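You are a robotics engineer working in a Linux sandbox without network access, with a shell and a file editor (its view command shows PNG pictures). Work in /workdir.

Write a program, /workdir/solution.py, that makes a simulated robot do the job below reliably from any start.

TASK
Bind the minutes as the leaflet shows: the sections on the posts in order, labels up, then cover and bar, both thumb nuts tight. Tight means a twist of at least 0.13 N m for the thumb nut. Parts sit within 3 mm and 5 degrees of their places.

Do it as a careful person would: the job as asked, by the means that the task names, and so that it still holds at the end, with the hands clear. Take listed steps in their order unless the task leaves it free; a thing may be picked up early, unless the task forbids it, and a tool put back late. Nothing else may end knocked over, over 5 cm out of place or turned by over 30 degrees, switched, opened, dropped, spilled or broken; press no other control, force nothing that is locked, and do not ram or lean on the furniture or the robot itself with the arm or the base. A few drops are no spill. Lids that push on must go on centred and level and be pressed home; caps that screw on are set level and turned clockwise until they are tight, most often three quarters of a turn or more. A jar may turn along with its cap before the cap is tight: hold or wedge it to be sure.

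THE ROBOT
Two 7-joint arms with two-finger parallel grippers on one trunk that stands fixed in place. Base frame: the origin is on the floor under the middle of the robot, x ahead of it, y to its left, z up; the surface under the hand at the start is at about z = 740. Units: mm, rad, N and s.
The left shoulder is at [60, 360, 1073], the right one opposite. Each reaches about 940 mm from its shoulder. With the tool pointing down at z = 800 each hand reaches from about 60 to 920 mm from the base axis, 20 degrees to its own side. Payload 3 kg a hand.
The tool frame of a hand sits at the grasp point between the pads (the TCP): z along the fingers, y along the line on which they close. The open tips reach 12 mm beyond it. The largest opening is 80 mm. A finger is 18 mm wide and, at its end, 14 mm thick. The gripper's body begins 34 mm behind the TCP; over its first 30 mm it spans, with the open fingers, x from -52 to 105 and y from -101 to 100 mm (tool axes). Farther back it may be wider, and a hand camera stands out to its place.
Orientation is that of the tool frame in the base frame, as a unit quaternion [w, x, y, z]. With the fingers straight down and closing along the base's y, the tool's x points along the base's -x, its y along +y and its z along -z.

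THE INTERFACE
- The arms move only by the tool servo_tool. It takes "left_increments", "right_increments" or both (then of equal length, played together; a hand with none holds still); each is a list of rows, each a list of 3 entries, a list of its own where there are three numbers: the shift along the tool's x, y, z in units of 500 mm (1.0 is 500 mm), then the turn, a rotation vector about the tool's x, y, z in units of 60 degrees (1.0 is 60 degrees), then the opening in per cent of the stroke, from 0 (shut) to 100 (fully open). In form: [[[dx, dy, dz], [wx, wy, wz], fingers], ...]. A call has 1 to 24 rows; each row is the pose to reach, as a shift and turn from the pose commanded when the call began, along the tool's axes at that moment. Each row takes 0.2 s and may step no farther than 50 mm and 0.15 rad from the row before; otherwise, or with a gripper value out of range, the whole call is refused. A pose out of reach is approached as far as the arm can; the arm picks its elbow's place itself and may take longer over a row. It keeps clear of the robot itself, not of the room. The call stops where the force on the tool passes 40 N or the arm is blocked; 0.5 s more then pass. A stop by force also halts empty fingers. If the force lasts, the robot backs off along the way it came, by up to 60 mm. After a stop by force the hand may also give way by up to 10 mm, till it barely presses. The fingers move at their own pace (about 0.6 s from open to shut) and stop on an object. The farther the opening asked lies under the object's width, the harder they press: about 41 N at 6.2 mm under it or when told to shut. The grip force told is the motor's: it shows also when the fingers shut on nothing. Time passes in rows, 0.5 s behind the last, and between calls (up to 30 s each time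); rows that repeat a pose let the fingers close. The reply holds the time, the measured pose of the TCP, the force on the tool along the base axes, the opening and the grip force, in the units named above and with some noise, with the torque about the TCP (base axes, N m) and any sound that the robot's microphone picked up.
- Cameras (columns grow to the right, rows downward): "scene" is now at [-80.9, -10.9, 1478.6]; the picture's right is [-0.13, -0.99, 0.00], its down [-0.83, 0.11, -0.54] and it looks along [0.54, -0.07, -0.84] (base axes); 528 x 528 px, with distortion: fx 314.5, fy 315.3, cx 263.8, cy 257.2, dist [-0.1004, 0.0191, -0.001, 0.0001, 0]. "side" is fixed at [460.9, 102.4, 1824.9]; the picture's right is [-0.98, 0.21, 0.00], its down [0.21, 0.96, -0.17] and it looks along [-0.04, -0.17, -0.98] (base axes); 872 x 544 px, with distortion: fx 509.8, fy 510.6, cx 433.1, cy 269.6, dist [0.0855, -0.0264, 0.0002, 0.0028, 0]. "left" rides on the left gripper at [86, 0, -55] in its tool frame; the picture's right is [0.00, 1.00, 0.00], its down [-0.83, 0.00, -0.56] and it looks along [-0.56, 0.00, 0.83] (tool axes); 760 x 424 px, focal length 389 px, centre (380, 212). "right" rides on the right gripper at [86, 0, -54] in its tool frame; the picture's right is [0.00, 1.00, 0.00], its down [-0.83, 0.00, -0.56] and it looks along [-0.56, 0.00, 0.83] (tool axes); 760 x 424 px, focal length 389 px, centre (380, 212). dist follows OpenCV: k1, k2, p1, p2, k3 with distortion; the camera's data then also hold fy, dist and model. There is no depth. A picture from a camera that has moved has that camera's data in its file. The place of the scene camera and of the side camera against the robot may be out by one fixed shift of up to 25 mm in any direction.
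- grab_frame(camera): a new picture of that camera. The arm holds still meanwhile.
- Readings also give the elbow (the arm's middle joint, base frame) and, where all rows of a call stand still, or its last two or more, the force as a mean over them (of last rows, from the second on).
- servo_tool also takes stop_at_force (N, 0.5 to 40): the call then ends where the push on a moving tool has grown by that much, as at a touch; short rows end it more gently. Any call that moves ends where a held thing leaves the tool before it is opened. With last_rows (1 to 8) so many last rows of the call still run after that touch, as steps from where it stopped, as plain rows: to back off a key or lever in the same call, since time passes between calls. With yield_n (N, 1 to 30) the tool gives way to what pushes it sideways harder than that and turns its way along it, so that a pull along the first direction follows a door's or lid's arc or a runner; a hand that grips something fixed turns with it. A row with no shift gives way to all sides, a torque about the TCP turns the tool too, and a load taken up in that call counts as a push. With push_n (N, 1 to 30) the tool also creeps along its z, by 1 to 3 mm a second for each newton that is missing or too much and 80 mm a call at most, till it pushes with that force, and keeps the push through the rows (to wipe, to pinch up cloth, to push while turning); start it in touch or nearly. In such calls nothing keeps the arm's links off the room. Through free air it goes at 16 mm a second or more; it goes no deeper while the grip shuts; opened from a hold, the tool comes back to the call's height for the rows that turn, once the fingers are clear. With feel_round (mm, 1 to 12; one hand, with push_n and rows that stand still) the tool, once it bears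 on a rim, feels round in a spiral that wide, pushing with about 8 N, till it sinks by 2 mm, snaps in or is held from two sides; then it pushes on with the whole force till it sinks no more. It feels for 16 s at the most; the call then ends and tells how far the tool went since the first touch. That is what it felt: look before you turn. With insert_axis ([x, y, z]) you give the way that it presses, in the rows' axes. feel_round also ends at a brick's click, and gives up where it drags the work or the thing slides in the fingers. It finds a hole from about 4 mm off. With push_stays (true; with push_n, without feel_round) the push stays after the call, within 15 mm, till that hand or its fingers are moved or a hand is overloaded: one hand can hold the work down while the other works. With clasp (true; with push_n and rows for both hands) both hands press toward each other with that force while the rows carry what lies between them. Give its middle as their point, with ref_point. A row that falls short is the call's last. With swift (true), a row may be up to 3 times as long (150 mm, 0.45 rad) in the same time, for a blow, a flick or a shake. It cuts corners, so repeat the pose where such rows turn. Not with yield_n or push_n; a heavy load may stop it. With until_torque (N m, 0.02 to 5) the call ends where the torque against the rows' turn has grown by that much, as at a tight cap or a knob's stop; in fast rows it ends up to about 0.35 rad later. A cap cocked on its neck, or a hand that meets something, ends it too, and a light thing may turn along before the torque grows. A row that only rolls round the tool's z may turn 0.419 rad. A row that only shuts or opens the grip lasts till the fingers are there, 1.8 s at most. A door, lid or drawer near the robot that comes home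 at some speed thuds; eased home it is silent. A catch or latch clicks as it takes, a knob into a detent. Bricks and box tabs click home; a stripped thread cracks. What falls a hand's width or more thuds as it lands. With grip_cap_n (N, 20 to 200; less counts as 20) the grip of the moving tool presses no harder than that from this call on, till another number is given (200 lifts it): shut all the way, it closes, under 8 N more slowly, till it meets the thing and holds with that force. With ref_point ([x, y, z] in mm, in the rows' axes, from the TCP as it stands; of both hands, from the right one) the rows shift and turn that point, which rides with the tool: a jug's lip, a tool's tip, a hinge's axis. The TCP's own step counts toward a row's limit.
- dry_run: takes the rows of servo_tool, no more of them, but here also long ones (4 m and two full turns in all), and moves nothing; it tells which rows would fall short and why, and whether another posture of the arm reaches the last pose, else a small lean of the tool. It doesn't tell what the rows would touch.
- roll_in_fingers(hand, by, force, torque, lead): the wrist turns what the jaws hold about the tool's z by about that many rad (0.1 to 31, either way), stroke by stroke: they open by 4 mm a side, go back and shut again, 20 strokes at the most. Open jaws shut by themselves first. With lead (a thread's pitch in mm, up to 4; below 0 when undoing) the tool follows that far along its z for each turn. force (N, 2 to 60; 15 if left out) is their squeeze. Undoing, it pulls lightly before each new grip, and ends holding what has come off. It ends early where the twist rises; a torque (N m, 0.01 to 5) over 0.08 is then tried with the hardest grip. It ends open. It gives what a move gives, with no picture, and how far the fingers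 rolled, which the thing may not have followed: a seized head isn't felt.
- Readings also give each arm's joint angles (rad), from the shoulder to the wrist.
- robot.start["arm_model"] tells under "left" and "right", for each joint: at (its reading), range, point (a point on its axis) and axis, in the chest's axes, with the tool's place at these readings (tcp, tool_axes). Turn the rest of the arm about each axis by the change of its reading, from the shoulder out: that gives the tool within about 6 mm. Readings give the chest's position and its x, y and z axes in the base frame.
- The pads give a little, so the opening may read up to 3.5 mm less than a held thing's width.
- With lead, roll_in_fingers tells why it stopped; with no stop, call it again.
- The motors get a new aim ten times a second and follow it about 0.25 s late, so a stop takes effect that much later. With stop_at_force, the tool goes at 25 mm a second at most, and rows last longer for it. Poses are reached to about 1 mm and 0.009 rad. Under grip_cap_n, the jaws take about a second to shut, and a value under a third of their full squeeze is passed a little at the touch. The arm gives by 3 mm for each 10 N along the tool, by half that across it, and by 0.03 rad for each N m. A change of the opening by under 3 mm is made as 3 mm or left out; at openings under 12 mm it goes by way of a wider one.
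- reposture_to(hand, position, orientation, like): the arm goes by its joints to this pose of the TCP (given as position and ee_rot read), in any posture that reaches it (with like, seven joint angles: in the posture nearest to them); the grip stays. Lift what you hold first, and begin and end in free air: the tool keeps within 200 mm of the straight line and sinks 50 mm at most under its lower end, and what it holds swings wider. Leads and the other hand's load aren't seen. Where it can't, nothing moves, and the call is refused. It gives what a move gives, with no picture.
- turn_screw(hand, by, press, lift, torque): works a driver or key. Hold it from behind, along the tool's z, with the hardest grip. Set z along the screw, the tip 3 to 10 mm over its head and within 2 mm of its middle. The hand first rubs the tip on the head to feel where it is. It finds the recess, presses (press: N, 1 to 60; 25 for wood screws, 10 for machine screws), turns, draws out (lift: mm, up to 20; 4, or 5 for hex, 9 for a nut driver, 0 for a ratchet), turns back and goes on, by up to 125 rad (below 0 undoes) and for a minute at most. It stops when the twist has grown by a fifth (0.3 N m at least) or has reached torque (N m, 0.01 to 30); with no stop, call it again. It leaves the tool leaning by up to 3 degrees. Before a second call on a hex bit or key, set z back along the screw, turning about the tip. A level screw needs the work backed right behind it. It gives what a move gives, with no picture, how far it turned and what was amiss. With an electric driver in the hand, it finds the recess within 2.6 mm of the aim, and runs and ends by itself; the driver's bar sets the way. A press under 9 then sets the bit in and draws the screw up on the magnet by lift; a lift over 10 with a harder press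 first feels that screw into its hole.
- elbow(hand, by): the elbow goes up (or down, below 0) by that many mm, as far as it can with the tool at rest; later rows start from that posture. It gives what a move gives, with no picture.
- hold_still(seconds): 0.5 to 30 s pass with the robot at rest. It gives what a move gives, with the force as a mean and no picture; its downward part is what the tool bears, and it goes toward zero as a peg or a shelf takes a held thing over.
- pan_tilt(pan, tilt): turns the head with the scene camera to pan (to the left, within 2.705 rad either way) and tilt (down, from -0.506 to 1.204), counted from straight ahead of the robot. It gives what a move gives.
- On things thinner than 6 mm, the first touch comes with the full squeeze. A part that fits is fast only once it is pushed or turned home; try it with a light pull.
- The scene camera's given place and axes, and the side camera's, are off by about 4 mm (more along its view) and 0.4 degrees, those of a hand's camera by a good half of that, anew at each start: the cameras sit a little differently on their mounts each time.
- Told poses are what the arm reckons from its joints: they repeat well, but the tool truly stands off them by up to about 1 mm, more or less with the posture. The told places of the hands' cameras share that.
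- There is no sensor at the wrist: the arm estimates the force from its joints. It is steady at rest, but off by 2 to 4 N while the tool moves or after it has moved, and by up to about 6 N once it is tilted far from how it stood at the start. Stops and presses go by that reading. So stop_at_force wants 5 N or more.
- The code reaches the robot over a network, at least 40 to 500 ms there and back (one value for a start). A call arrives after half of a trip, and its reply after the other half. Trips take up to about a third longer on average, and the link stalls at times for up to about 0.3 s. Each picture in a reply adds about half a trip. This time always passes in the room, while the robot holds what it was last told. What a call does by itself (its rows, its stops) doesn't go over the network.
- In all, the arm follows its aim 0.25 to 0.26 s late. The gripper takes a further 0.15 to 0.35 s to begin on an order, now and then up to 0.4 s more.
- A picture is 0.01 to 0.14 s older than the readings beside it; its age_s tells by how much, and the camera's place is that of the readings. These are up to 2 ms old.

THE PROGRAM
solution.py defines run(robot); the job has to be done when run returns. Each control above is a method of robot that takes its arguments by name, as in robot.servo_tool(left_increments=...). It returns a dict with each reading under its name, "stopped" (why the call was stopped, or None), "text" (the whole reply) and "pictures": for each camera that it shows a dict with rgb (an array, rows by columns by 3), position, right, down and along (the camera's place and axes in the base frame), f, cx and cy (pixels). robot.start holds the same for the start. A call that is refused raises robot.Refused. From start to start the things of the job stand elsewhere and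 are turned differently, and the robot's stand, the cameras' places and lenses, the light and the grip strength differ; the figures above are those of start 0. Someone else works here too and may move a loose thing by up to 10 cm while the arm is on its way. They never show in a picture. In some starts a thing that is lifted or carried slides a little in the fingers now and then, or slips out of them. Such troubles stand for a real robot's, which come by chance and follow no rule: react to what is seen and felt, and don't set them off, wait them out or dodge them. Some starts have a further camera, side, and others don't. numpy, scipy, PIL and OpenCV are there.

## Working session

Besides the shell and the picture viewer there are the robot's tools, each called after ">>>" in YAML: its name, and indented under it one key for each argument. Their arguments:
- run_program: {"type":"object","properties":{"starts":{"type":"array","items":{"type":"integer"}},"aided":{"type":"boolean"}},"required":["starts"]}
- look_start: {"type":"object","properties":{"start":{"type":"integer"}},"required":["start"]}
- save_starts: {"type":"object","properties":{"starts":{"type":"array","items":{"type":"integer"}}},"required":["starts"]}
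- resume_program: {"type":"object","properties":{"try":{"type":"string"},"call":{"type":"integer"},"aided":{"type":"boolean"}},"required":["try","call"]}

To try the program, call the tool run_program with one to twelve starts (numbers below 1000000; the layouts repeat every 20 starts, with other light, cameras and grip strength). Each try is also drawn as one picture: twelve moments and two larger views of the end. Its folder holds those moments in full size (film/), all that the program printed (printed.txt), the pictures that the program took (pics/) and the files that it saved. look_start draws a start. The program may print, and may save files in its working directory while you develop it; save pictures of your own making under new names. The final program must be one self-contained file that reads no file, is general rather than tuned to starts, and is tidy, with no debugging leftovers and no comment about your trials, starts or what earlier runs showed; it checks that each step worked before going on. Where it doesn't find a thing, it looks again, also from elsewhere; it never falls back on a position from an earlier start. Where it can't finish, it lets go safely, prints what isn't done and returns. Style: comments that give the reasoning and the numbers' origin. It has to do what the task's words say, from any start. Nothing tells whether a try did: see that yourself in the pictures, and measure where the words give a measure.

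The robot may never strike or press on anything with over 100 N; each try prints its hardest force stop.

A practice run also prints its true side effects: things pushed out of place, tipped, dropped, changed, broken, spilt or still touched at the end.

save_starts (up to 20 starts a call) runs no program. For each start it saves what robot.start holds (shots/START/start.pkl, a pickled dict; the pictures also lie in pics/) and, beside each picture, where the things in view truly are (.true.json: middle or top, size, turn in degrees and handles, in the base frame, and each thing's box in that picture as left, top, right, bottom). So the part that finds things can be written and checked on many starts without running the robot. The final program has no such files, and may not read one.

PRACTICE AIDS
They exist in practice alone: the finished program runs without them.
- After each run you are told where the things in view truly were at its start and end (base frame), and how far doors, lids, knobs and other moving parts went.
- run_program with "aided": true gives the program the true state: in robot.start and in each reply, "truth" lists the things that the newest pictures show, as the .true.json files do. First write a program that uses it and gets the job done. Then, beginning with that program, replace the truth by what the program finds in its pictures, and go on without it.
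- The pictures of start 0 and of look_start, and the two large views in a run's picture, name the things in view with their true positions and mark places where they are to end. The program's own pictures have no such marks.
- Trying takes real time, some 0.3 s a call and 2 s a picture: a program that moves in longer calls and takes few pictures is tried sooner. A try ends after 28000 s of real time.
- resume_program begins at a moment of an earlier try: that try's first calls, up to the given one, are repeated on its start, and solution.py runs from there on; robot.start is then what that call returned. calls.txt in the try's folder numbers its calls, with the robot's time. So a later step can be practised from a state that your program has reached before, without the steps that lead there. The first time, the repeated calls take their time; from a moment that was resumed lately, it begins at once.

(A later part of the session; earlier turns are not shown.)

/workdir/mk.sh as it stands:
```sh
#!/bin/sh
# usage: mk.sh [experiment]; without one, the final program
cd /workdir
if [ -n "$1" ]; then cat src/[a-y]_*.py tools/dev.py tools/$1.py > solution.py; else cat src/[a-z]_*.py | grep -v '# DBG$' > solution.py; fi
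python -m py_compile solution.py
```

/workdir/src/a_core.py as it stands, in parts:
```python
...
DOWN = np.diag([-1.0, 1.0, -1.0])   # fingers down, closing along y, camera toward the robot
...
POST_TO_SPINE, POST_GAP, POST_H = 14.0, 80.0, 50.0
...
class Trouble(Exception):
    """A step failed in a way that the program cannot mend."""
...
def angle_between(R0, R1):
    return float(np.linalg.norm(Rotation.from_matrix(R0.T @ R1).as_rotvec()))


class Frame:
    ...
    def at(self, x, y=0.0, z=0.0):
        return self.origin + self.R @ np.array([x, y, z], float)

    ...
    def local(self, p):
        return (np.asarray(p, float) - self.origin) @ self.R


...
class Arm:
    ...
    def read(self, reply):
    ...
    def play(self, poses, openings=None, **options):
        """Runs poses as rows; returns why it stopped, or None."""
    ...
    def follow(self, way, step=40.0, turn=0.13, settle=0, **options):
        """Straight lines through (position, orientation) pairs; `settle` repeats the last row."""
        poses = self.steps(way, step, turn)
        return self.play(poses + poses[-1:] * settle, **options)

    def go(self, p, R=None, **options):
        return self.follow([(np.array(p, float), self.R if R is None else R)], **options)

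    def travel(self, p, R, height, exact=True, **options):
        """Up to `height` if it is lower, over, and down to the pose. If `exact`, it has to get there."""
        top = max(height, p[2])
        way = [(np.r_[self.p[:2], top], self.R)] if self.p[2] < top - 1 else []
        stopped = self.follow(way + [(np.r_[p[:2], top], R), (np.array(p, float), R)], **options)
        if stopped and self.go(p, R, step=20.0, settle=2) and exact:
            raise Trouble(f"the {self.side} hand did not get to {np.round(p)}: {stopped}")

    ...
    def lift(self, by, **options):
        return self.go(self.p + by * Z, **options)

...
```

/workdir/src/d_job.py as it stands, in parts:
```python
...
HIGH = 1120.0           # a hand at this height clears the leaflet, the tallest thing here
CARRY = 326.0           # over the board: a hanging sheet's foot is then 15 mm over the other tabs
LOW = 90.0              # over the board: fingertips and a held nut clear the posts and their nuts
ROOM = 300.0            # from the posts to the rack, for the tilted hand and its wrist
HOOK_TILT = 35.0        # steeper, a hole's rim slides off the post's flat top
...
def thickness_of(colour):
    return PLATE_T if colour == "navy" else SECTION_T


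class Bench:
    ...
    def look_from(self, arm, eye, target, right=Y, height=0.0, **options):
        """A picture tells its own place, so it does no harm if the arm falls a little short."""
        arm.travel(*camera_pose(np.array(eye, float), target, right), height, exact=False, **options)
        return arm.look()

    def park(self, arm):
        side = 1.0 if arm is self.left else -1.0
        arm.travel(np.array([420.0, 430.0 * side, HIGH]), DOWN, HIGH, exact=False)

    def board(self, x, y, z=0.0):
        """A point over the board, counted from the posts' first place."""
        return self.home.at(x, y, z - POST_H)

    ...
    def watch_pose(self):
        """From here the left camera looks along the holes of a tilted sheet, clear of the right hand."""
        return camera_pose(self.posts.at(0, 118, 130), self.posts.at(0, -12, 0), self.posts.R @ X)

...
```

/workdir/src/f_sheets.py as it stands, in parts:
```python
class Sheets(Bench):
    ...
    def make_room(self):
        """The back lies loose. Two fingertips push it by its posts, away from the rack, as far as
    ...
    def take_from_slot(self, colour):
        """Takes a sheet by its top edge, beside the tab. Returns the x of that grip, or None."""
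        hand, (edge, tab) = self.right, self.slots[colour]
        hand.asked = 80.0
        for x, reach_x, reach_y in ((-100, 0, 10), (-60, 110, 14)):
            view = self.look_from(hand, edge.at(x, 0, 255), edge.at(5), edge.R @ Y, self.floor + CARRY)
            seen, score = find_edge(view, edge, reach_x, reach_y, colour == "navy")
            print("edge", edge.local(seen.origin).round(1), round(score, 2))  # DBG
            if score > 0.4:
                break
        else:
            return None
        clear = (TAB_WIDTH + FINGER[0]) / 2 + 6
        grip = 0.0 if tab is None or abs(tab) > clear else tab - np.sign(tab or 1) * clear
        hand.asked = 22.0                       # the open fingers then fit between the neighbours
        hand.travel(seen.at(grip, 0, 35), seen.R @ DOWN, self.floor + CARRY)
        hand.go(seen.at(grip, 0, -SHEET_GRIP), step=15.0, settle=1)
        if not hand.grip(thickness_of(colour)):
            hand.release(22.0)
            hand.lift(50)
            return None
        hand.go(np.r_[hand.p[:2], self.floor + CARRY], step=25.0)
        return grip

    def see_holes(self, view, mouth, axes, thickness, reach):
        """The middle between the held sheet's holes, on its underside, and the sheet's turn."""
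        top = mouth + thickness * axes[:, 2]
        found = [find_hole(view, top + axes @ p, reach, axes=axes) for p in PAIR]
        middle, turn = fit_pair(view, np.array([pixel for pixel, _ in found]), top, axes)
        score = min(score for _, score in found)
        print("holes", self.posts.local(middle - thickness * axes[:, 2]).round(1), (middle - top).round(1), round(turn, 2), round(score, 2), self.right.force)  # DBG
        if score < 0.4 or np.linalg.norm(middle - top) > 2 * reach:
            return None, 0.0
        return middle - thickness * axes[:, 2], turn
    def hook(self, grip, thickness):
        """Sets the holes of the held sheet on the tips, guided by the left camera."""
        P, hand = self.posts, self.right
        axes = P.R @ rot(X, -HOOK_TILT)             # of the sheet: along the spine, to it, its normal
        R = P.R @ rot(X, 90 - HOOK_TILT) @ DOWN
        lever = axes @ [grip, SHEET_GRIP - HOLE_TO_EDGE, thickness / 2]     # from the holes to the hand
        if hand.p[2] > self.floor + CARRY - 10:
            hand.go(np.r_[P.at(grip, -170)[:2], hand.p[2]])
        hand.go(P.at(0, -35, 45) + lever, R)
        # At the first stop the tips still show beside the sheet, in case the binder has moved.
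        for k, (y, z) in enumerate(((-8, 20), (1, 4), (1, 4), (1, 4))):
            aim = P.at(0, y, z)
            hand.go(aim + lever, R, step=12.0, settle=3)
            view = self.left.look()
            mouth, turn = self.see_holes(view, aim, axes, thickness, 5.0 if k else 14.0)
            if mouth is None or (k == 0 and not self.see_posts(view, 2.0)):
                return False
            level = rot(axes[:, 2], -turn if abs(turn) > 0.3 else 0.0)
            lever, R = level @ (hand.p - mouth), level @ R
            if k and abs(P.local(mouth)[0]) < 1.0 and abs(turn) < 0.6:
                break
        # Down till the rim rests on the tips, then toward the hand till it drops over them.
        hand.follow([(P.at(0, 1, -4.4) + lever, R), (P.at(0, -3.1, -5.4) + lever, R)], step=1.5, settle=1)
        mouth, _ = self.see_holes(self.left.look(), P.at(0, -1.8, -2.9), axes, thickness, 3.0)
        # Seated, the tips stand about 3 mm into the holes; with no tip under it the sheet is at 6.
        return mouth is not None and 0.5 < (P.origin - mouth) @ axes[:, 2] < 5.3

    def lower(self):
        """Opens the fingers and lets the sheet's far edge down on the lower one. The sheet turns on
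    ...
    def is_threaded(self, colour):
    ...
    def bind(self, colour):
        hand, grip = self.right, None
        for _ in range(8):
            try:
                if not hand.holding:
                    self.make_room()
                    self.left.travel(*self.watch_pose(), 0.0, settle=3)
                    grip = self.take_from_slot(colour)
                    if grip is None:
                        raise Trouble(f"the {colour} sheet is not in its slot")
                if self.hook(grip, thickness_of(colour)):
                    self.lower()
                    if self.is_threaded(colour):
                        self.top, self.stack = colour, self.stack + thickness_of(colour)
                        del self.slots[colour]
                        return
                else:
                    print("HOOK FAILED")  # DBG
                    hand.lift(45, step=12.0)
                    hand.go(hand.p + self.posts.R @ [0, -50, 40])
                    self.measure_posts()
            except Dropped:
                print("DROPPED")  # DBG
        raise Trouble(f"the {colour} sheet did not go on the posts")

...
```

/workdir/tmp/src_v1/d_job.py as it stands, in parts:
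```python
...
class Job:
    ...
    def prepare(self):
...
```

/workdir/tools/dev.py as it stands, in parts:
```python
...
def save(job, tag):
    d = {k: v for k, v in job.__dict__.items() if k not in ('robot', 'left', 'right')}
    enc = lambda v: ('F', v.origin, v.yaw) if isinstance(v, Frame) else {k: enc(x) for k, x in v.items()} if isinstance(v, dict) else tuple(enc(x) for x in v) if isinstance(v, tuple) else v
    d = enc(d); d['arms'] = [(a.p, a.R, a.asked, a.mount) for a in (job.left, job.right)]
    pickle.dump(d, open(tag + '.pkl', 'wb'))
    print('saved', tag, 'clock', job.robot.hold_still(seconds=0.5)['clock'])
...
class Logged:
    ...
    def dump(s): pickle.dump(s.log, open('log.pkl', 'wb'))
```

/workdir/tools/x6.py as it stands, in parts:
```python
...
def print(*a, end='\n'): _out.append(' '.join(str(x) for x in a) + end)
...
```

View /workdir/tmp/a.png

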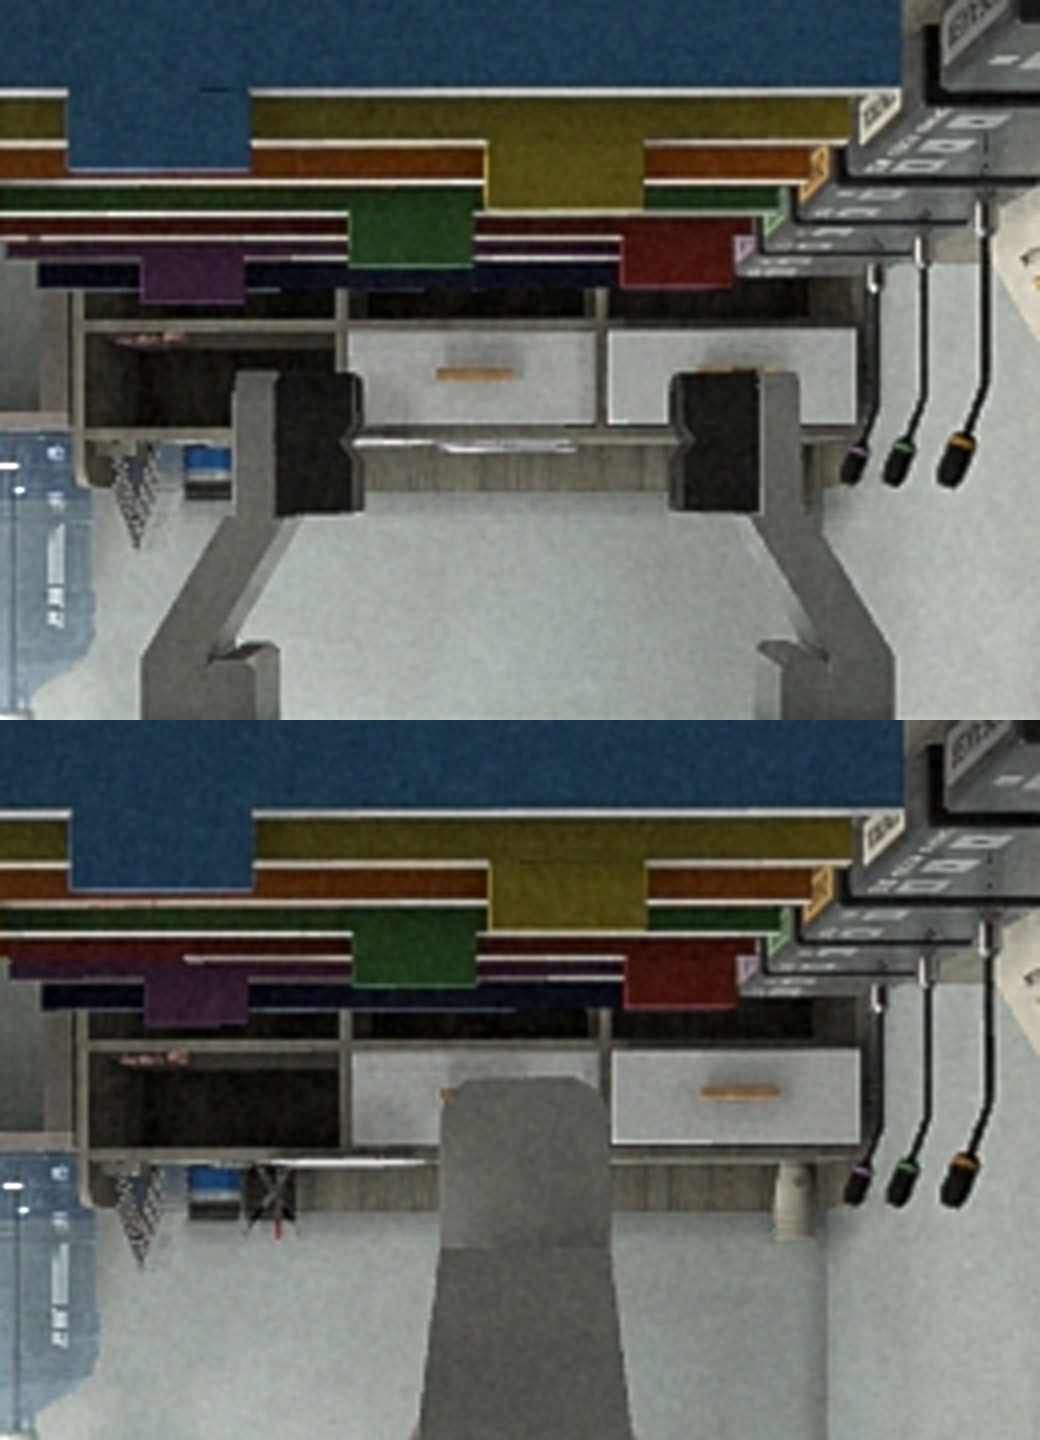

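```bash
cd /workdir && python - <<'EOF'
s=open('src/d_job.py').read()
s=s.replace('''CARRY = 326.0           # over the board: a hanging sheet's foot is then 15 mm over the other tabs
''','''CARRY = 326.0           # over the board: a hanging sheet's foot is then 15 mm over the other tabs
CARRY_LOW = 200.0       # the same where only the rack's 40 mm plates are in its way
''')
open('src/d_job.py','w').write(s)
s=open('src/f_sheets.py').read()
s=s.replace('''        hand.go(np.r_[hand.p[:2], self.floor + CARRY], step=25.0)
        return grip
''','''        return grip

    def carry(self, colour, grip):
        """Lifts the held sheet over what stands in its way, no higher, and brings it to the binder."""
        hand, y = self.right, self.rack.local(self.right.p)[1]
        ahead = [self.rack.local(edge.origin)[1] - y for name, (edge, _) in self.slots.items() if name != colour]
        far = max(ahead, default=0.0)
        hand.go(np.r_[hand.p[:2], self.floor + (CARRY if far > 0 else CARRY_LOW)], step=25.0)
        past = [(hand.p + self.rack.R @ [0, far + 30, 0], hand.R)] if far > 0 else []
        hand.follow(past + [(self.posts.at(grip, -170, CARRY_LOW - POST_H), self.posts.R @ DOWN)])
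''')
s=s.replace('''        if hand.p[2] > self.floor + CARRY - 10:
            hand.go(np.r_[P.at(grip, -170)[:2], hand.p[2]])
''','')
s=s.replace('''                        raise Trouble(f"the {colour} sheet is not in its slot")
''','''                        raise Trouble(f"the {colour} sheet is not in its slot")
                    self.carry(colour, grip)
''')
open('src/f_sheets.py','w').write(s)
EOF
cat > tools/x9.py <<'EOF'
class Done(Exception): pass
def run(robot):
    robot = Logged(robot); job = Job(robot)
    rng = np.random.default_rng(int(np.sum(robot.start['pictures']['left']['rgb'].astype(np.int64))) % 2**31)
    k = int(rng.choice(7, p=np.array([3, 2, 2, 2, 1, 1, 1]) / 12)); frac = rng.uniform()
    hand = job.right; play = hand.play; st = dict(n=None)
    def play2(poses, openings=None, **o):
        if st['n'] is not None and hand.holding:
            if st['n'] < len(poses):
                print('DROP at', job.posts.local(poses[st['n']][0]), 'tilt', np.degrees(angle_between(poses[st['n']][1], DOWN)).round())
                m = min(len(poses), st['n'] + 4); hand.holding = False
                play(poses[:m], [0.] * st['n'] + [20.] * (m - st['n'])); st['n'] = None
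                raise Done
            st['n'] -= len(poses)
        return play(poses, openings, **o)
    hand.play = play2
    try:
        for i, colour in enumerate(job.prepare() + ['navy']):
            if i == k:
                job.make_room(); job.left.travel(*job.watch_pose(), 0.0, settle=3)
                grip = job.take_from_slot(colour)
                far = [1, 1, 0, 1, 0, 0, 0][i]; slot = [2, 5, 0, 3, 1, 4, 6][i]
                rows = int(np.ceil((130 + 39 * slot) / 40)) + 2 * far
                st['n'] = (8 if far else 3) - 1 + int(frac * (rows + 10))
                job.carry(colour, grip); job.hook(grip, thickness_of(colour)); print('NO DROP'); break
            else:
                job.make_room(); job.left.travel(*job.watch_pose(), 0.0, settle=3)
                grip = job.take_from_slot(colour); job.carry(colour, grip)
                assert job.hook(grip, thickness_of(colour)); job.lower(); assert job.is_threaded(colour)
                job.top, job.stack = colour, job.stack + thickness_of(colour); del job.slots[colour]
    except (Done, Dropped) as e:
        print('fell', colour, type(e).__name__, robot.n)
    except Exception as e:
        print('FAILED at call', robot.n, traceback.format_exc()[-300:])
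    job.colour = colour
    save(job, 'end'); n = robot.n
    job.right.asked = 80.; job.right.lift(120); job.park(job.right)
    job.left.asked = 80.
    for x, y, z, ty in ((-90, -20, 470, -170), (-90, -220, 500, -280), (0, 60, 250, -170)):
        job.look_from(job.left, job.board(x, y, z), job.board(0, ty), job.home.R @ (Y if x else X), job.floor + 300)
    t = [x for x in robot.log[-1]['reply']['truth'] + robot.log[-3]['reply']['truth'] if (colour if colour != 'navy' else 'cover') in x['name']]
    robot.dump(); open('out.txt', 'w').write(''.join(_out))
    builtins.print([l for l in ''.join(_out).split('\n') if l.startswith(('DROP', 'fell', 'FAIL', 'NO'))], 'resume', n, t and (job.rack.local(t[0]['centre']).round(), t[0]['yaw'], t[0]['tilt']))
EOF
./mk.sh x9
```

```text
(no output)
```

>>> run_program:
  starts: [100,101,102,103,104,105,106,107,108,109,110,111]
  aided: true

```text
start 100: the program crashed; ended at 151 s after 91 calls; force stops 0; side effects: none; picture: runs/031_start100/film.png
truly, at the start (base frame, mm): orange section middle [408.0, -268.0, 829.0], turned 41.0 degrees; purple section middle [408.0, -385.0, 829.0], turned 40.0 degrees; blue section middle [408.0, -190.0, 829.0], turned 40.0 degrees; green section middle [408.0, -307.0, 829.0], turned 39.0 degrees; yellow section middle [408.0, -229.0, 829.0], turned 38.0 degrees; red section middle [408.0, -346.0, 829.0], turned 38.0 degrees; binder cover middle [408.0, -424.0, 825.0], turned -52.0 degrees; clamp bar middle [418.0, 160.0, 763.0], turned -90.0 degrees; thumb nut middle [484.0, 328.0, 756.0], turned 1.0 degrees; thumb nut middle [319.0, 235.0, 756.0], turned 61.0 degrees; binder leaflet middle [715.0, -41.0, 873.0], turned -79.0 degrees; binder back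 middle [423.0, -30.0, 774.0], turned -90.0 degrees; binding board middle [388.0, -50.0, 764.0], turned -90.0 degrees; white lead middle [494.0, -640.0, 743.0]; white plug middle [585.0, -604.0, 747.0], turned -90.0 degrees; white plug middle [585.0, -676.0, 747.0], turned -90.0 degrees
truly, at the end (base frame, mm): orange section middle [422.0, 42.0, 755.0], turned -90.0 degrees; purple section middle [422.0, 42.0, 760.0], turned -90.0 degrees; blue section middle [420.0, -107.0, 776.0], turned -90.0 degrees; green section middle [408.0, -307.0, 829.0], turned 51.0 degrees; yellow section middle [408.0, -229.0, 829.0], turned 50.0 degrees; red section middle [408.0, -346.0, 829.0], turned 50.0 degrees; binder cover middle [408.0, -424.0, 825.0], turned -28.0 degrees; clamp bar middle [418.0, 160.0, 763.0], turned -90.0 degrees; thumb nut middle [484.0, 328.0, 756.0], turned 1.0 degrees; thumb nut middle [319.0, 235.0, 756.0], turned 61.0 degrees; binder back middle [422.0, 48.0, 774.0], turned -90.0 degrees; binding board middle [388.0, -50.0, 764.0], turned -90.0 degrees; binder leaflet middle [715.0, -41.0, 873.0], turned -79.0 degrees; white lead middle [494.0, -640.0, 743.0]; white plug middle [585.0, -604.0, 747.0], turned -90.0 degrees
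calibration [ -2.08   1.47   0.17   0.    -0.    -0.   422.63  31.4  798.26   0.13] 1.2
calibration [ -2.15   1.51   0.22   0.    -0.    -0.   422.63  31.37 798.2    0.13] 1.2
calibration [ -2.15   1.58   0.08   0.    -0.    -0.   422.63  31.37 798.39   0.13]
['orange', 'purple', 'blue', 'green', 'yellow', 'red']
strip [417.73 158.66 764.4 ] 0.18582409620285034 [0.76, 0.75]
rack [ 408.13 -188.16  898.39] 0.13054953663046043 [10.  3.  9. 17. 16. 23.] [-18.  48. -84.  16.  80. -52.]
posts [0.3 0.2 0.7] -0.14 [0.78, 0.83]
posts [-0.6 -1.4  0.5] 0.09 [0.75, 0.81]
edge [-0. -1.  0.] 0.8
holes [-2.2 -8.  20. ] [-2.2 -0.  -0. ] 0.39 0.6 [-0.2  0.7  0.4]
posts [0.1 0.8 0.3] -0.21 [0.69, 0.75]
holes [-0.   0.   3.8] [ 0.  -0.4 -0.2] 0.08 0.58 [-0.9 -0.6  0.3]
holes [ 0.5 -2.3 -3. ] [ 0.5  0.1 -0.1] 0.08 0.65 [-0.3  1.9  2.8]
posts [-0.1  0.2 -0.1] 0.01 [0.69, 0.72]
flat [ 0.45 -0.62] 0.22 1.0
edge [ 0. -2.  0.] 0.81
holes [-3.1 -8.3 19.3] [-3.1 -0.3 -0.7] 0.49 0.6 [ 0.5  0.2 -1.1]
posts [-0.2  0.2 -0.4] 0.11 [0.69, 0.53]
holes [0.5 0.  4.1] [ 0.3 -0.4  0.1] -0.15 0.61 [ 0.1  0.3 -0.4]
holes [ 0.2 -1.1 -3.1] [-0.   1.3 -0.2] -0.06 0.6 [0.5 2.8 0.1]
posts [ 0.1 -0.7  0.1] -0.29 [0.75, 0.75]
flat [0.24 0.32] 0.17 1.0
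edge [-0.  -0.5  0. ] 0.78
DROP at [  14.5  -162.31  142.76] tilt 14.0
fell blue Done 82
saved end clock 135.6
Traceback (most recent call last):
  File "solution.py", line 1277, in run
    robot.dump(); open('out.txt', 'w').write(''.join(_out))
                                                     ^^^^
NameError: name '_out' is not defined

start 101: the program crashed; ended at 264 s after 162 calls; force stops 0; side effects: none; picture: runs/031_start101/film.png
truly, at the start (base frame, mm): orange section middle [558.0, -168.0, 829.0], turned 39.0 degrees; purple section middle [558.0, -285.0, 829.0], turned 38.0 degrees; blue section middle [558.0, -90.0, 829.0], turned 37.0 degrees; green section middle [558.0, -207.0, 829.0], turned 37.0 degrees; yellow section middle [558.0, -129.0, 829.0], turned 36.0 degrees; red section middle [558.0, -246.0, 829.0], turned 35.0 degrees; binder cover middle [558.0, -324.0, 825.0], turned -52.0 degrees; clamp bar middle [568.0, 260.0, 763.0], turned -90.0 degrees; thumb nut middle [691.0, 250.0, 756.0], turned 149.0 degrees; thumb nut middle [435.0, 351.0, 756.0], turned 84.0 degrees; binder back middle [573.0, 70.0, 774.0], turned -90.0 degrees; white plug middle [735.0, -504.0, 747.0], turned -90.0 degrees; white lead middle [644.0, -540.0, 743.0]; binding board middle [538.0, 50.0, 764.0], turned -90.0 degrees; white plug middle [735.0, -576.0, 747.0], turned -90.0 degrees; loudspeaker middle [863.0, -500.0, 816.0], turned -90.0 degrees
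truly, at the end (base frame, mm): orange section middle [572.0, 144.0, 755.0], turned -90.0 degrees; purple section middle [572.0, 144.0, 760.0], turned -90.0 degrees; blue section middle [572.0, 144.0, 765.0], turned -90.0 degrees; green section middle [573.0, 144.0, 770.0], turned -90.0 degrees; yellow section middle [572.0, 144.0, 775.0], turned -90.0 degrees; red section middle [562.0, -246.0, 829.0], turned -85.0 degrees; binder cover middle [558.0, -324.0, 825.0], turned -4.0 degrees; clamp bar middle [568.0, 260.0, 763.0], turned -90.0 degrees; thumb nut middle [565.0, 359.0, 756.0], turned 149.0 degrees; thumb nut middle [435.0, 351.0, 756.0], turned 84.0 degrees; binder back middle [572.0, 150.0, 774.0], turned -90.0 degrees; binding board middle [538.0, 50.0, 764.0], turned -90.0 degrees; binder leaflet middle [821.0, -41.0, 873.0], turned -93.0 degrees
ed']
strip [566.35 258.64 764.8 ] 0.5079228281974792 [0.7, 0.72]
nut [ 0.67 -0.49  0.  ] 0.61
nut grip 23.2 [-0.7 -0.   2.3] 35.0
rack [560.87 -92.35 898.79] 0.23380270195190758 [ 1.  5.  7. 12.  6. 12.] [-18.  48. -88.  16.  82. -52.]
posts [-0.1  0.4  0.1] -0.03 [0.77, 0.83]
posts [ 0.4 -0.3  0.1] -0.23 [0.75, 0.81]
edge [0. 0. 0.] 0.78
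holes [-4.6 -9.2 18.7] [-4.6 -1.2 -1.3] 0.56 0.66 [-1.3  0.4 -1.4]
posts [-0.1 -0.   0.1] -0.17 [0.64, 0.77]
holes [0.3 0.9 4.1] [ 0.1 -0.3  0.1] -0.18 0.64 [ 1.   1.  -0.4]
holes [ 0.4 -0.7 -3.1] [ 0.2  0.9 -0.2] -0.06 0.63 [0.9 3.3 0.1]
posts [-0.3  4.4  0. ] -0.11 [0.7, 0.73]
flat [ 0.5  -0.56] 0.22 1.0
edge [0. 0. 0.] 0.79
holes [-5.7 -9.4 18.2] [-5.7 -1.4 -1.8] 0.55 0.59 [-0.8  1.2  0.4]
posts [-0.2  0.1 -0.2] 0.03 [0.69, 0.62]
holes [0.7 1.1 4.9] [0.5 0.4 0.9] -0.1 0.58 [0.4 1.7 0.5]
holes [-0.  -0.7 -2.9] [-0.2  1.4 -0. ] -0.03 0.64 [1.1 5.2 0.7]
posts [-0.   0.5 -0. ] 0.12 [0.72, 0.75]
flat [0.25 0.38] 0.2 1.0
edge [0. 0. 0.] 0.78
holes [-4.8 -9.  18.7] [-4.8 -0.9 -1.3] 0.48 0.57 [-1.1 -0.3  0.9]
posts [-0.2  0.1  0.2] -0.01 [0.7, 0.66]
holes [0.3 1.2 4.3] [0.2 0.2 0.3] -0.03 0.56 [-1.6  2.1 -1.6]
holes [ 0.2 -1.  -3.3] [-0.   0.8 -0.4] 0.09 0.64 [-0.1  4.   0.2]
posts [ 0.   0.1 -0.1] 0.24 [0.7, 0.7]
flat [-0.41  0.3 ] 0.21 1.0
edge [0. 0. 0.] 0.77
holes [-4.7 -9.3 18.7] [-4.7 -1.3 -1.3] 0.45 0.59 [-2.2  1.1 -1.5]
posts [ 0.  -0.2 -0.1] -0.21 [0.64, 0.71]
holes [0.1 1.8 4.5] [0.2 0.7 0.5] -0.1 0.56 [-0.1  1.  -2.2]
holes [-0.2 -1.1 -3.4] [-0.2  0.7 -0.5] -0.1 0.62 [0.8 5.  1.1]
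posts [-0.  -0.1  0.1] 0.03 [0.74, 0.75]
flat [-0.46 -0.36] 0.21 1.0
edge [0. 0. 0.] 0.68
holes [-4.9 -9.2 18.9] [-4.9 -1.2 -1.1] 0.63 0.65 [-0.5  2.5  0.7]
posts [ 0.  -0.  -0.1] -0.28 [0.64, 0.72]
holes [0.1 1.  3.9] [ 0.1  0.  -0.1] -0.11 0.7 [-1.1  2.3 -0.5]
holes [-0.5 -1.  -3.2] [-0.5  0.9 -0.3] -0.08 0.74 [-0.5  5.3  0.6]
posts [ 0.1 -0.1  0.2] -0.04 [0.68, 0.62]
flat [ 0.15 -0.83] 0.21 1.0
edge [0. 0. 0.] 0.67
DROP at [  -7.43 -460.45  150.01] tilt 0.0
fell red Done 153
saved end clock 249.1
Traceback (most recent call last):
  File "solution.py", line 1277, in run
    robot.dump(); open('out.txt', 'w').write(''.join(_out))
                                                     ^^^^
NameError: name '_out' is not defined

start 102: the program crashed; ended at 315 s after 177 calls; force stops 0; side effects: none; picture: runs/031_start102/film.png
truly, at the start (base frame, mm): orange section middle [558.0, -268.0, 829.0], turned 49.0 degrees; purple section middle [558.0, -385.0, 829.0], turned 48.0 degrees; blue section middle [558.0, -190.0, 829.0], turned 47.0 degrees; green section middle [558.0, -307.0, 829.0], turned 46.0 degrees; yellow section middle [558.0, -229.0, 829.0], turned 45.0 degrees; red section middle [558.0, -346.0, 829.0], turned 44.0 degrees; binder cover middle [558.0, -424.0, 825.0], turned -59.0 degrees; clamp bar middle [568.0, 160.0, 763.0], turned -90.0 degrees; thumb nut middle [470.0, 301.0, 756.0], turned -37.0 degrees; thumb nut middle [466.0, 233.0, 756.0], turned -8.0 degrees; binder back middle [573.0, -30.0, 774.0], turned -90.0 degrees; binder leaflet middle [859.0, -99.0, 873.0], turned -101.0 degrees; binding board middle [538.0, -50.0, 764.0], turned -90.0 degrees
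truly, at the end (base frame, mm): orange section middle [573.0, 46.0, 755.0], turned -90.0 degrees; purple section middle [573.0, 46.0, 760.0], turned -90.0 degrees; blue section middle [573.0, 46.0, 765.0], turned -90.0 degrees; green section middle [574.0, 46.0, 770.0], turned -90.0 degrees; yellow section middle [573.0, 46.0, 775.0], turned -90.0 degrees; red section middle [573.0, 46.0, 780.0], turned -90.0 degrees; binder cover middle [562.0, -314.0, 825.0], turned 90.0 degrees; clamp bar middle [568.0, 160.0, 763.0], turned -90.0 degrees; thumb nut middle [470.0, 301.0, 756.0], turned -37.0 degrees; thumb nut middle [466.0, 233.0, 756.0], turned -8.0 degrees; binder back middle [573.0, 52.0, 774.0], turned -90.0 degrees; binding board middle [538.0, -50.0, 764.0], turned -90.0 degrees; binder leaflet middle [859.0, -99.0, 873.0], turned -101.0 degrees
.1] 0.3 0.67 [-0.6 -4.   0.6]
holes [1.9 1.4 4.5] [1.9 0.4 0.5] -0.43 0.63 [-0.1 -2.2  0.1]
holes [-0.6  0.6  3.9] [-0.6 -0.5 -0.1] 0.27 0.66 [ 1.6 -3.3 -0.7]
holes [-0.4 -1.1 -3.2] [-0.4  0.7 -0.3] 0.16 0.65 [2.7 0.  2.1]
posts [-0.3  1.7 -0.3] 0.29 [0.67, 0.73]
flat [ 0.41 -0.54] 0.22 1.0
edge [ 0.  -2.5  0. ] 0.81
holes [-4.3 -8.9 17.8] [-4.3 -0.9 -2.2] 0.13 0.6 [ 1.9 -2.5 -0.5]
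posts [ 0.  -0.4 -0.7] -0.12 [0.59, 0.56]
holes [-0.1  1.   4. ] [-0.   0.2 -0. ] 0.16 0.55 [ 1.4 -2.3 -1. ]
holes [-0.1 -1.4 -3.4] [-0.1  0.6 -0.5] -0.01 0.59 [ 0.9 -0.1  1.5]
posts [-0.2  0.8  0.1] 0.25 [0.7, 0.72]
flat [0.19 0.38] 0.2 1.0
edge [0. 0. 0.] 0.79
holes [-3.8 -9.4 17.2] [-3.8 -1.4 -2.8] 0.24 0.59 [ 1.8 -3.5  0.4]
posts [ 0.1 -0.1 -0.4] -0.0 [0.61, 0.65]
holes [-0.1  0.6  3.8] [-0.  -0.1 -0.2] 0.21 0.54 [ 0.6 -4.1 -0.9]
holes [ 0.  -1.1 -3.1] [ 0.1  1.  -0.2] 0.18 0.63 [2.8 0.1 1.2]
posts [-0.1  0.3  0.1] 0.05 [0.7, 0.7]
flat [-0.46  0.28] 0.21 1.0
edge [-0. -2.  0.] 0.8
holes [-5.1 -9.1 17.8] [-5.1 -1.1 -2.2] 0.48 0.54 [ 0.4 -2.4  0.3]
posts [ 0.  -0.2 -0.5] -0.03 [0.62, 0.7]
holes [-0.3  1.4  4.6] [-0.3  0.6  0.6] 0.09 0.53 [ 0.8 -2.1  1.6]
holes [ 0.2 -1.2 -3.4] [ 0.3  0.8 -0.5] 0.11 0.57 [0.7 0.1 1.9]
posts [ 0.1  0.  -0.1] 0.03 [0.69, 0.68]
flat [-0.53 -0.36] 0.21 1.0
edge [-0. -1.  0.] 0.79
holes [-4.2 -8.5 17.2] [-4.2 -0.5 -2.8] 0.51 0.61 [ 0.7 -3.2 -1.8]
posts [-0.1 -0.2 -0.3] -0.4 [0.63, 0.61]
holes [0.5 1.7 4.4] [0.4 0.7 0.4] -0.34 0.67 [ 1.2 -2.5  0. ]
holes [-0.2 -1.1 -3.3] [-0.3  0.8 -0.4] 0.15 0.68 [ 0.1 -0.7  3.2]
posts [ 0.1 -0.2  0.5] 0.04 [0.65, 0.61]
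flat [ 0.08 -0.79] 0.21 1.0
edge [-0. -2.  0.] 0.75
holes [-5.1 -8.7 17.4] [-5.1 -0.7 -2.6] 0.42 0.56 [ 1.4 -3.4 -0.4]
posts [ 0.1  0.4 -0.4] -0.17 [0.67, 0.57]
holes [0.2 0.7 4.6] [0.4 0.5 0.6] -0.29 0.54 [ 2.3 -3.4 -0.2]
holes [-0.4 -1.  -2.7] [-0.3  1.7  0.2] -0.1 0.56 [3.3 0.7 0.3]
posts [-0.1 -0.4  0.2] 0.4 [0.69, 0.7]
flat [ 0.68 -0.05] 0.21 1.0
edge [-0.  -0.5  0. ] 0.66
DROP at [  -7.95 -426.81  150.  ] tilt 0.0
fell navy Done 167
saved end clock 298.9
Traceback (most recent call last):
  File "solution.py", line 1277, in run
    robot.dump(); open('out.txt', 'w').write(''.join(_out))
                                                     ^^^^
NameError: name '_out' is not defined

start 103: the program crashed; ended at 322 s after 182 calls; force stops 0; side effects: none; picture: runs/031_start103/film.png
truly, at the start (base frame, mm): orange section middle [408.0, -218.0, 829.0], turned 44.0 degrees; purple section middle [408.0, -335.0, 829.0], turned 43.0 degrees; blue section middle [408.0, -140.0, 829.0], turned 43.0 degrees; green section middle [408.0, -257.0, 829.0], turned 42.0 degrees; yellow section middle [408.0, -179.0, 829.0], turned 41.0 degrees; red section middle [408.0, -296.0, 829.0], turned 40.0 degrees; binder cover middle [408.0, -374.0, 825.0], turned -57.0 degrees; clamp bar middle [418.0, 210.0, 763.0], turned -90.0 degrees; thumb nut middle [295.0, 331.0, 756.0], turned 95.0 degrees; thumb nut middle [404.0, 149.0, 756.0], turned -96.0 degrees; binder leaflet middle [673.0, 7.0, 873.0], turned -93.0 degrees; binder back middle [423.0, 20.0, 774.0], turned -90.0 degrees; binding board middle [388.0, 0.0, 764.0], turned -90.0 degrees; white plug middle [585.0, -554.0, 747.0], turned -90.0 degrees; white lead middle [494.0, -590.0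, 743.0]; white plug middle [585.0, -626.0, 747.0], turned -90.0 degrees
truly, at the end (base frame, mm): orange section middle [423.0, 93.0, 755.0], turned -91.0 degrees; purple section middle [422.0, 93.0, 760.0], turned -91.0 degrees; blue section middle [423.0, 93.0, 765.0], turned -91.0 degrees; green section middle [423.0, 93.0, 770.0], turned -91.0 degrees; yellow section middle [422.0, 92.0, 775.0], turned -90.0 degrees; red section middle [422.0, 92.0, 780.0], turned -91.0 degrees; binder cover middle [407.0, -374.0, 825.0], turned -53.0 degrees; clamp bar middle [418.0, 210.0, 763.0], turned -90.0 degrees; thumb nut middle [295.0, 331.0, 756.0], turned 95.0 degrees; thumb nut middle [418.0, 310.0, 756.0], turned -96.0 degrees; binder back middle [422.0, 99.0, 774.0], turned -91.0 degrees; binding board middle [388.0, 0.0, 764.0], turned -90.0 degrees; binder leaflet middle [673.0, 7.0, 873.0], turned -93.0 degrees; white lead middle [494.0, -590.0, 743.0]; white plug middle [585.0, -554.0, 747.0], turned -90.0 degrees; white plug middle [585.0, -626.0, 747.0], turned -90.0 degrees
.7] [ 1.1 -1.  -0.3] 0.23 0.59 [-1.2  0.6  0.8]
posts [ 0.2 -0.2  0.2] -0.43 [0.55, 0.68]
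holes [-0.6  1.7  4.1] [-0.4  0.3  0.1] 0.3 0.61 [-0.4  2.3  0.8]
holes [ 0.2 -1.4 -2.9] [0.4 0.  0. ] 0.34 0.6 [-1.2  3.7  2.2]
posts [-0.4  0.5 -0.1] 0.66 [0.65, 0.66]
flat [ 0.42 -0.53] 0.22 1.0
edge [ 0.  -1.5  0. ] 0.78
holes [ 2.  -8.1 20. ] [ 2.  -0.1 -0. ] 0.31 0.56 [-0.2  0.9  1.8]
posts [-0.2 -0.6 -0.8] -0.41 [0.58, 0.58]
holes [0.5 0.6 2.9] [ 0.4 -0.3 -1.1] -0.16 0.53 [-0.4  1.6  1.3]
holes [ 0.2 -0.9 -3. ] [ 0.   1.  -0.1] -0.13 0.54 [-0.2  4.3  2. ]
posts [0.1 1.3 0.4] 0.36 [0.71, 0.71]
flat [0.22 0.38] 0.19 1.0
edge [-0. -1.  0.] 0.76
holes [ 0.5 -8.3 20.4] [ 0.5 -0.3  0.4] 0.25 0.55 [-0.8  1.4  2.3]
posts [0.3 0.5 0.1] -0.09 [0.67, 0.62]
holes [-0.4 -0.2  3.6] [-0.1 -0.8 -0.4] 0.27 0.51 [-0.7  0.6  1.7]
holes [ 0.6 -1.1 -2.7] [0.9 1.1 0.2] 0.32 0.59 [-1.5  3.8  1.5]
posts [-0.4  1.8  0.2] 0.36 [0.67, 0.63]
flat [-0.43  0.28] 0.21 1.0
edge [-0. -1.  0.] 0.76
holes [ 1.1 -9.  19.6] [ 1.1 -1.  -0.4] 0.46 0.52 [-1.1  0.8  0.5]
posts [-0.2  0.1 -0.2] 0.11 [0.64, 0.68]
holes [-0.2  0.7  4.1] [-0.4  0.   0.1] 0.16 0.5 [-1.3  2.   0.9]
holes [ 0.2 -1.1 -2.9] [0. 1. 0.] 0.05 0.56 [-0.5  4.8  1.8]
posts [ 0.1 -0.2  0.4] -0.07 [0.68, 0.69]
flat [-0.49 -0.35] 0.21 1.0
edge [-0.  -1.5  0. ] 0.68
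holes [ 0.5 -9.3 18.8] [ 0.5 -1.3 -1.2] 0.4 0.57 [-1.3  0.   1.2]
posts [0.  0.2 0. ] -0.42 [0.61, 0.63]
holes [0.4 1.2 4.3] [0.4 0.4 0.3] -0.25 0.66 [-0.4  2.3  1.5]
holes [-0.2 -1.1 -2.8] [-0.2  0.9  0.1] -0.25 0.68 [0.  3.1 2. ]
posts [ 0.1 -0.3  0.2] -0.07 [0.64, 0.59]
flat [ 0.1  -0.86] 0.22 1.0
edge [-0. -1.  0.] 0.75
holes [ 2.5 -8.6 19. ] [ 2.5 -0.6 -1. ] 0.16 0.52 [-1.6  1.9  0.2]
posts [ 0.4 -0.  -0.1] -0.44 [0.59, 0.59]
holes [-0.7  0.7  4. ] [-0.3 -0.2 -0. ] 0.13 0.52 [-1.1  0.6  1.6]
holes [-0.4 -0.9 -3.2] [-0.1  1.  -0.3] 0.17 0.54 [0.2 3.7 2.6]
posts [-0.2  0.1  0.1] 0.6 [0.65, 0.67]
flat [ 0.77 -0.06] 0.22 1.0
edge [-0.  -0.5  0. ] 0.64
DROP at [ -14.61 -536.39  150.  ] tilt 1.0
fell navy Done 173
saved end clock 307.0
Traceback (most recent call last):
  File "solution.py", line 1277, in run
    robot.dump(); open('out.txt', 'w').write(''.join(_out))
                                                     ^^^^
NameError: name '_out' is not defined

start 104: the program crashed; ended at 171 s after 92 calls; force stops 0; side effects: none; picture: runs/031_start104/film.png
truly, at the start (base frame, mm): orange section middle [508.0, -268.0, 829.0], turned 35.0 degrees; purple section middle [508.0, -385.0, 829.0], turned 35.0 degrees; blue section middle [508.0, -190.0, 829.0], turned 34.0 degrees; green section middle [508.0, -307.0, 829.0], turned 34.0 degrees; yellow section middle [508.0, -229.0, 829.0], turned 33.0 degrees; red section middle [508.0, -346.0, 829.0], turned 32.0 degrees; binder cover middle [508.0, -424.0, 825.0], turned -51.0 degrees; clamp bar middle [518.0, 160.0, 763.0], turned -90.0 degrees; thumb nut middle [635.0, 107.0, 756.0], turned 123.0 degrees; thumb nut middle [435.0, 78.0, 756.0], turned 126.0 degrees; binder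 leaflet middle [777.0, -3.0, 873.0], turned -86.0 degrees; white lead middle [594.0, -640.0, 743.0]; white plug middle [685.0, -604.0, 747.0], turned -90.0 degrees; white plug middle [685.0, -676.0, 747.0], turned -90.0 degrees; binder back middle [523.0, -30.0, 774.0], turned -90.0 degrees; loudspeaker middle [813.0, -600.0, 816.0], turned -90.0 degrees
truly, at the end (base frame, mm): orange section middle [522.0, 46.0, 755.0], turned -91.0 degrees; purple section middle [525.0, -13.0, 760.0], turned -90.0 degrees; blue section middle [508.0, -190.0, 829.0], turned 52.0 degrees; green section middle [508.0, -307.0, 829.0], turned 51.0 degrees; yellow section middle [508.0, -229.0, 829.0], turned 50.0 degrees; red section middle [508.0, -346.0, 829.0], turned 50.0 degrees; binder cover middle [508.0, -424.0, 825.0], turned -33.0 degrees; clamp bar middle [518.0, 160.0, 763.0], turned -90.0 degrees; thumb nut middle [517.0, 258.0, 756.0], turned 123.0 degrees; thumb nut middle [451.0, 259.0, 756.0], turned 126.0 degrees; binder back middle [522.0, 52.0, 774.0], turned -91.0 degrees; binding board middle [488.0, -50.0, 764.0], turned -90.0 degrees; binder leaflet middle [777.0, -3.0, 873.0], turned -86.0 degrees
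calibration [  0.2   -0.51  -1.65   0.     0.    -0.   522.82  30.8  798.11  -0.15] 1.1
calibration [  0.19  -0.48  -1.73   0.     0.    -0.   522.85  30.82 798.13  -0.14] 1.1
calibration [  0.2   -0.06  -2.54  -0.     0.    -0.   522.85  30.83 799.18  -0.12]
['orange', 'purple', 'blue', 'green', 'yellow', 'red']
strip [516.64 157.84 765.2 ] -0.30571746826171875 [0.71, 0.77]
nut [1.27 0.7  0.  ] 0.63
nut grip 22.9 [ 0.25 -0.    2.  ] 40.3
nut [0.93 0.26 0.  ] 0.67
nut grip 22.9 [ 0.12 -0.21  2.5 ] 39.9
rack [ 504.38 -187.63  899.18] -0.12491270967188027 [ 2.  3.  7.  9.  6. 11.] [-18.  50. -86.  16.  82. -50.]
posts [-0.   0.3  0.6] -0.1 [0.75, 0.77]
posts [ 0.3 -1.4  0.3] -0.57 [0.74, 0.78]
edge [-0.  -1.5  0. ] 0.79
holes [ 3.7 -9.  20. ] [ 3.7 -1.1 -0. ] -0.08 0.65 [-1.1  0.5 -1.1]
posts [ 0.2  0.1 -0.1] -0.24 [0.64, 0.7]
holes [-0.6  0.9  4.3] [-0.4  0.1  0.3] -0.09 0.66 [-1.   0.8 -0.5]
holes [ 0.5 -2.4 -3.4] [ 0.7 -0.5 -0.5] -0.19 0.64 [-1.1  1.7  2.7]
posts [-0.1  4.8  0.1] -0.73 [0.66, 0.72]
flat [ 0.48 -0.54] 0.22 1.0
edge [ 0. -3.  0.] 0.8
DROP at [   0.   -139.24  121.04] tilt 55.0
fell purple Done 83
saved end clock 153.6
Traceback (most recent call last):
  File "solution.py", line 1277, in run
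    robot.dump(); open('out.txt', 'w').write(''.join(_out))
                                                     ^^^^
NameError: name '_out' is not defined

start 105: the program crashed; ended at 228 s after 133 calls; force stops 0; side effects: none; picture: runs/031_start105/film.png
truly, at the start (base frame, mm): orange section middle [558.0, -168.0, 829.0], turned 41.0 degrees; purple section middle [558.0, -285.0, 829.0], turned 40.0 degrees; blue section middle [558.0, -90.0, 829.0], turned 39.0 degrees; green section middle [558.0, -207.0, 829.0], turned 39.0 degrees; yellow section middle [558.0, -129.0, 829.0], turned 38.0 degrees; red section middle [558.0, -246.0, 829.0], turned 37.0 degrees; binder cover middle [558.0, -324.0, 825.0], turned -57.0 degrees; clamp bar middle [568.0, 260.0, 763.0], turned -90.0 degrees; thumb nut middle [589.0, 191.0, 756.0], turned -16.0 degrees; thumb nut middle [439.0, 163.0, 756.0], turned -99.0 degrees; white lead middle [644.0, -540.0, 743.0]; white plug middle [735.0, -504.0, 747.0], turned -90.0 degrees; binder back middle [573.0, 70.0, 774.0], turned -90.0 degrees; white plug middle [735.0, -576.0, 747.0], turned -90.0 degrees; binding board middle [538.0, 50.0, 764.0], turned -90.0 degrees; binder leaflet middle [858.0, -3.0, 873.0], turned -83.0 degrees
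truly, at the end (base frame, mm): orange section middle [572.0, 146.0, 755.0], turned -90.0 degrees; purple section middle [571.0, 146.0, 760.0], turned -90.0 degrees; blue section middle [571.0, 146.0, 765.0], turned -90.0 degrees; green section middle [569.0, 103.0, 770.0], turned 90.0 degrees; yellow section middle [558.0, -129.0, 829.0], turned 55.0 degrees; red section middle [558.0, -246.0, 829.0], turned 55.0 degrees; binder cover middle [558.0, -324.0, 825.0], turned -15.0 degrees; clamp bar middle [568.0, 260.0, 763.0], turned -90.0 degrees; thumb nut middle [568.0, 360.0, 756.0], turned -16.0 degrees; thumb nut middle [502.0, 359.0, 756.0], turned -99.0 degrees; binder back middle [572.0, 152.0, 774.0], turned -90.0 degrees; binding board middle [538.0, 50.0, 764.0], turned -90.0 degrees; binder leaflet middle [858.0, -3.0, 873.0], turned -83.0 degrees
calibration [  1.52   0.5   -2.54   0.    -0.    -0.   574.   131.48 798.9    0.37] 1.0
calibration [  1.61   0.51  -2.57   0.    -0.    -0.   574.   131.5  798.85   0.38] 1.0
calibration [  1.61   0.49  -2.54   0.    -0.    -0.   574.   131.5  798.8    0.38]
['orange', 'purple', 'blue', 'green', 'yellow', 'red']
strip [568.7  259.82 764.8 ] 0.2727534770965576 [0.76, 0.78]
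nut [-1.03 -0.41  0.  ] 0.72
nut grip 22.6 [ 0.   -0.28  2.7 ] 26.6
nut [-0.88  0.83  0.  ] 0.63
nut grip 22.8 [0.37 0.   2.3 ] 27.4
rack [556.45 -90.12 898.8 ] 0.37492952232852667 [ 2.  7.  9. 12.  8. 12.] [-16.  50. -86.  18.  84. -50.]
posts [0.2 0.1 0.4] 0.01 [0.76, 0.8]
posts [0.2 0.3 0.3] -0.08 [0.76, 0.79]
edge [ 0.  -0.5  0. ] 0.82
holes [ 1.5 -8.3 19.8] [ 1.5 -0.3 -0.2] 0.3 0.67 [-2.8 -0.4  0.3]
posts [ 0.1  0.2 -0.1] -0.27 [0.64, 0.71]
holes [0.1 0.4 3.7] [ 0.2 -0.3 -0.3] 0.07 0.67 [-2.2 -0.3 -0.3]
holes [-0.1 -1.4 -3.1] [-0.   0.7 -0.2] 0.01 0.64 [-2.1  2.7  1.5]
posts [-0.6  2.5  0.2] -0.26 [0.69, 0.74]
flat [ 0.48 -0.58] 0.21 1.0
edge [ 0.  -0.5  0. ] 0.83
holes [ 1.3 -8.3 19.5] [ 1.3 -0.3 -0.5] 0.18 0.6 [-2.3 -0.1  0.6]
posts [ 0.1 -0.1 -0.2] 0.23 [0.69, 0.52]
holes [0.1 0.6 3.8] [ 0.2 -0.2 -0.2] 0.19 0.61 [-2.1 -0.5  0.1]
holes [-0.4 -0.7 -2.8] [-0.3  1.2  0.1] 0.07 0.62 [-0.7  3.9  2.2]
posts [-0.   1.2  0.4] -0.17 [0.71, 0.73]
flat [0.26 0.32] 0.19 1.0
edge [ 0. -1.  0.] 0.8
holes [ 3.  -8.6 19.7] [ 3.  -0.6 -0.3] 0.21 0.57 [-2.1  1.6 -0.8]
posts [0.2 0.4 0.2] -0.02 [0.65, 0.67]
holes [-0.3  0.8  3.9] [-0.1  0.  -0.1] 0.26 0.56 [-2.4 -1.3  0.4]
holes [-0.4 -1.  -3. ] [-0.2  1.  -0.1] 0.22 0.65 [-3.3  2.3  0.4]
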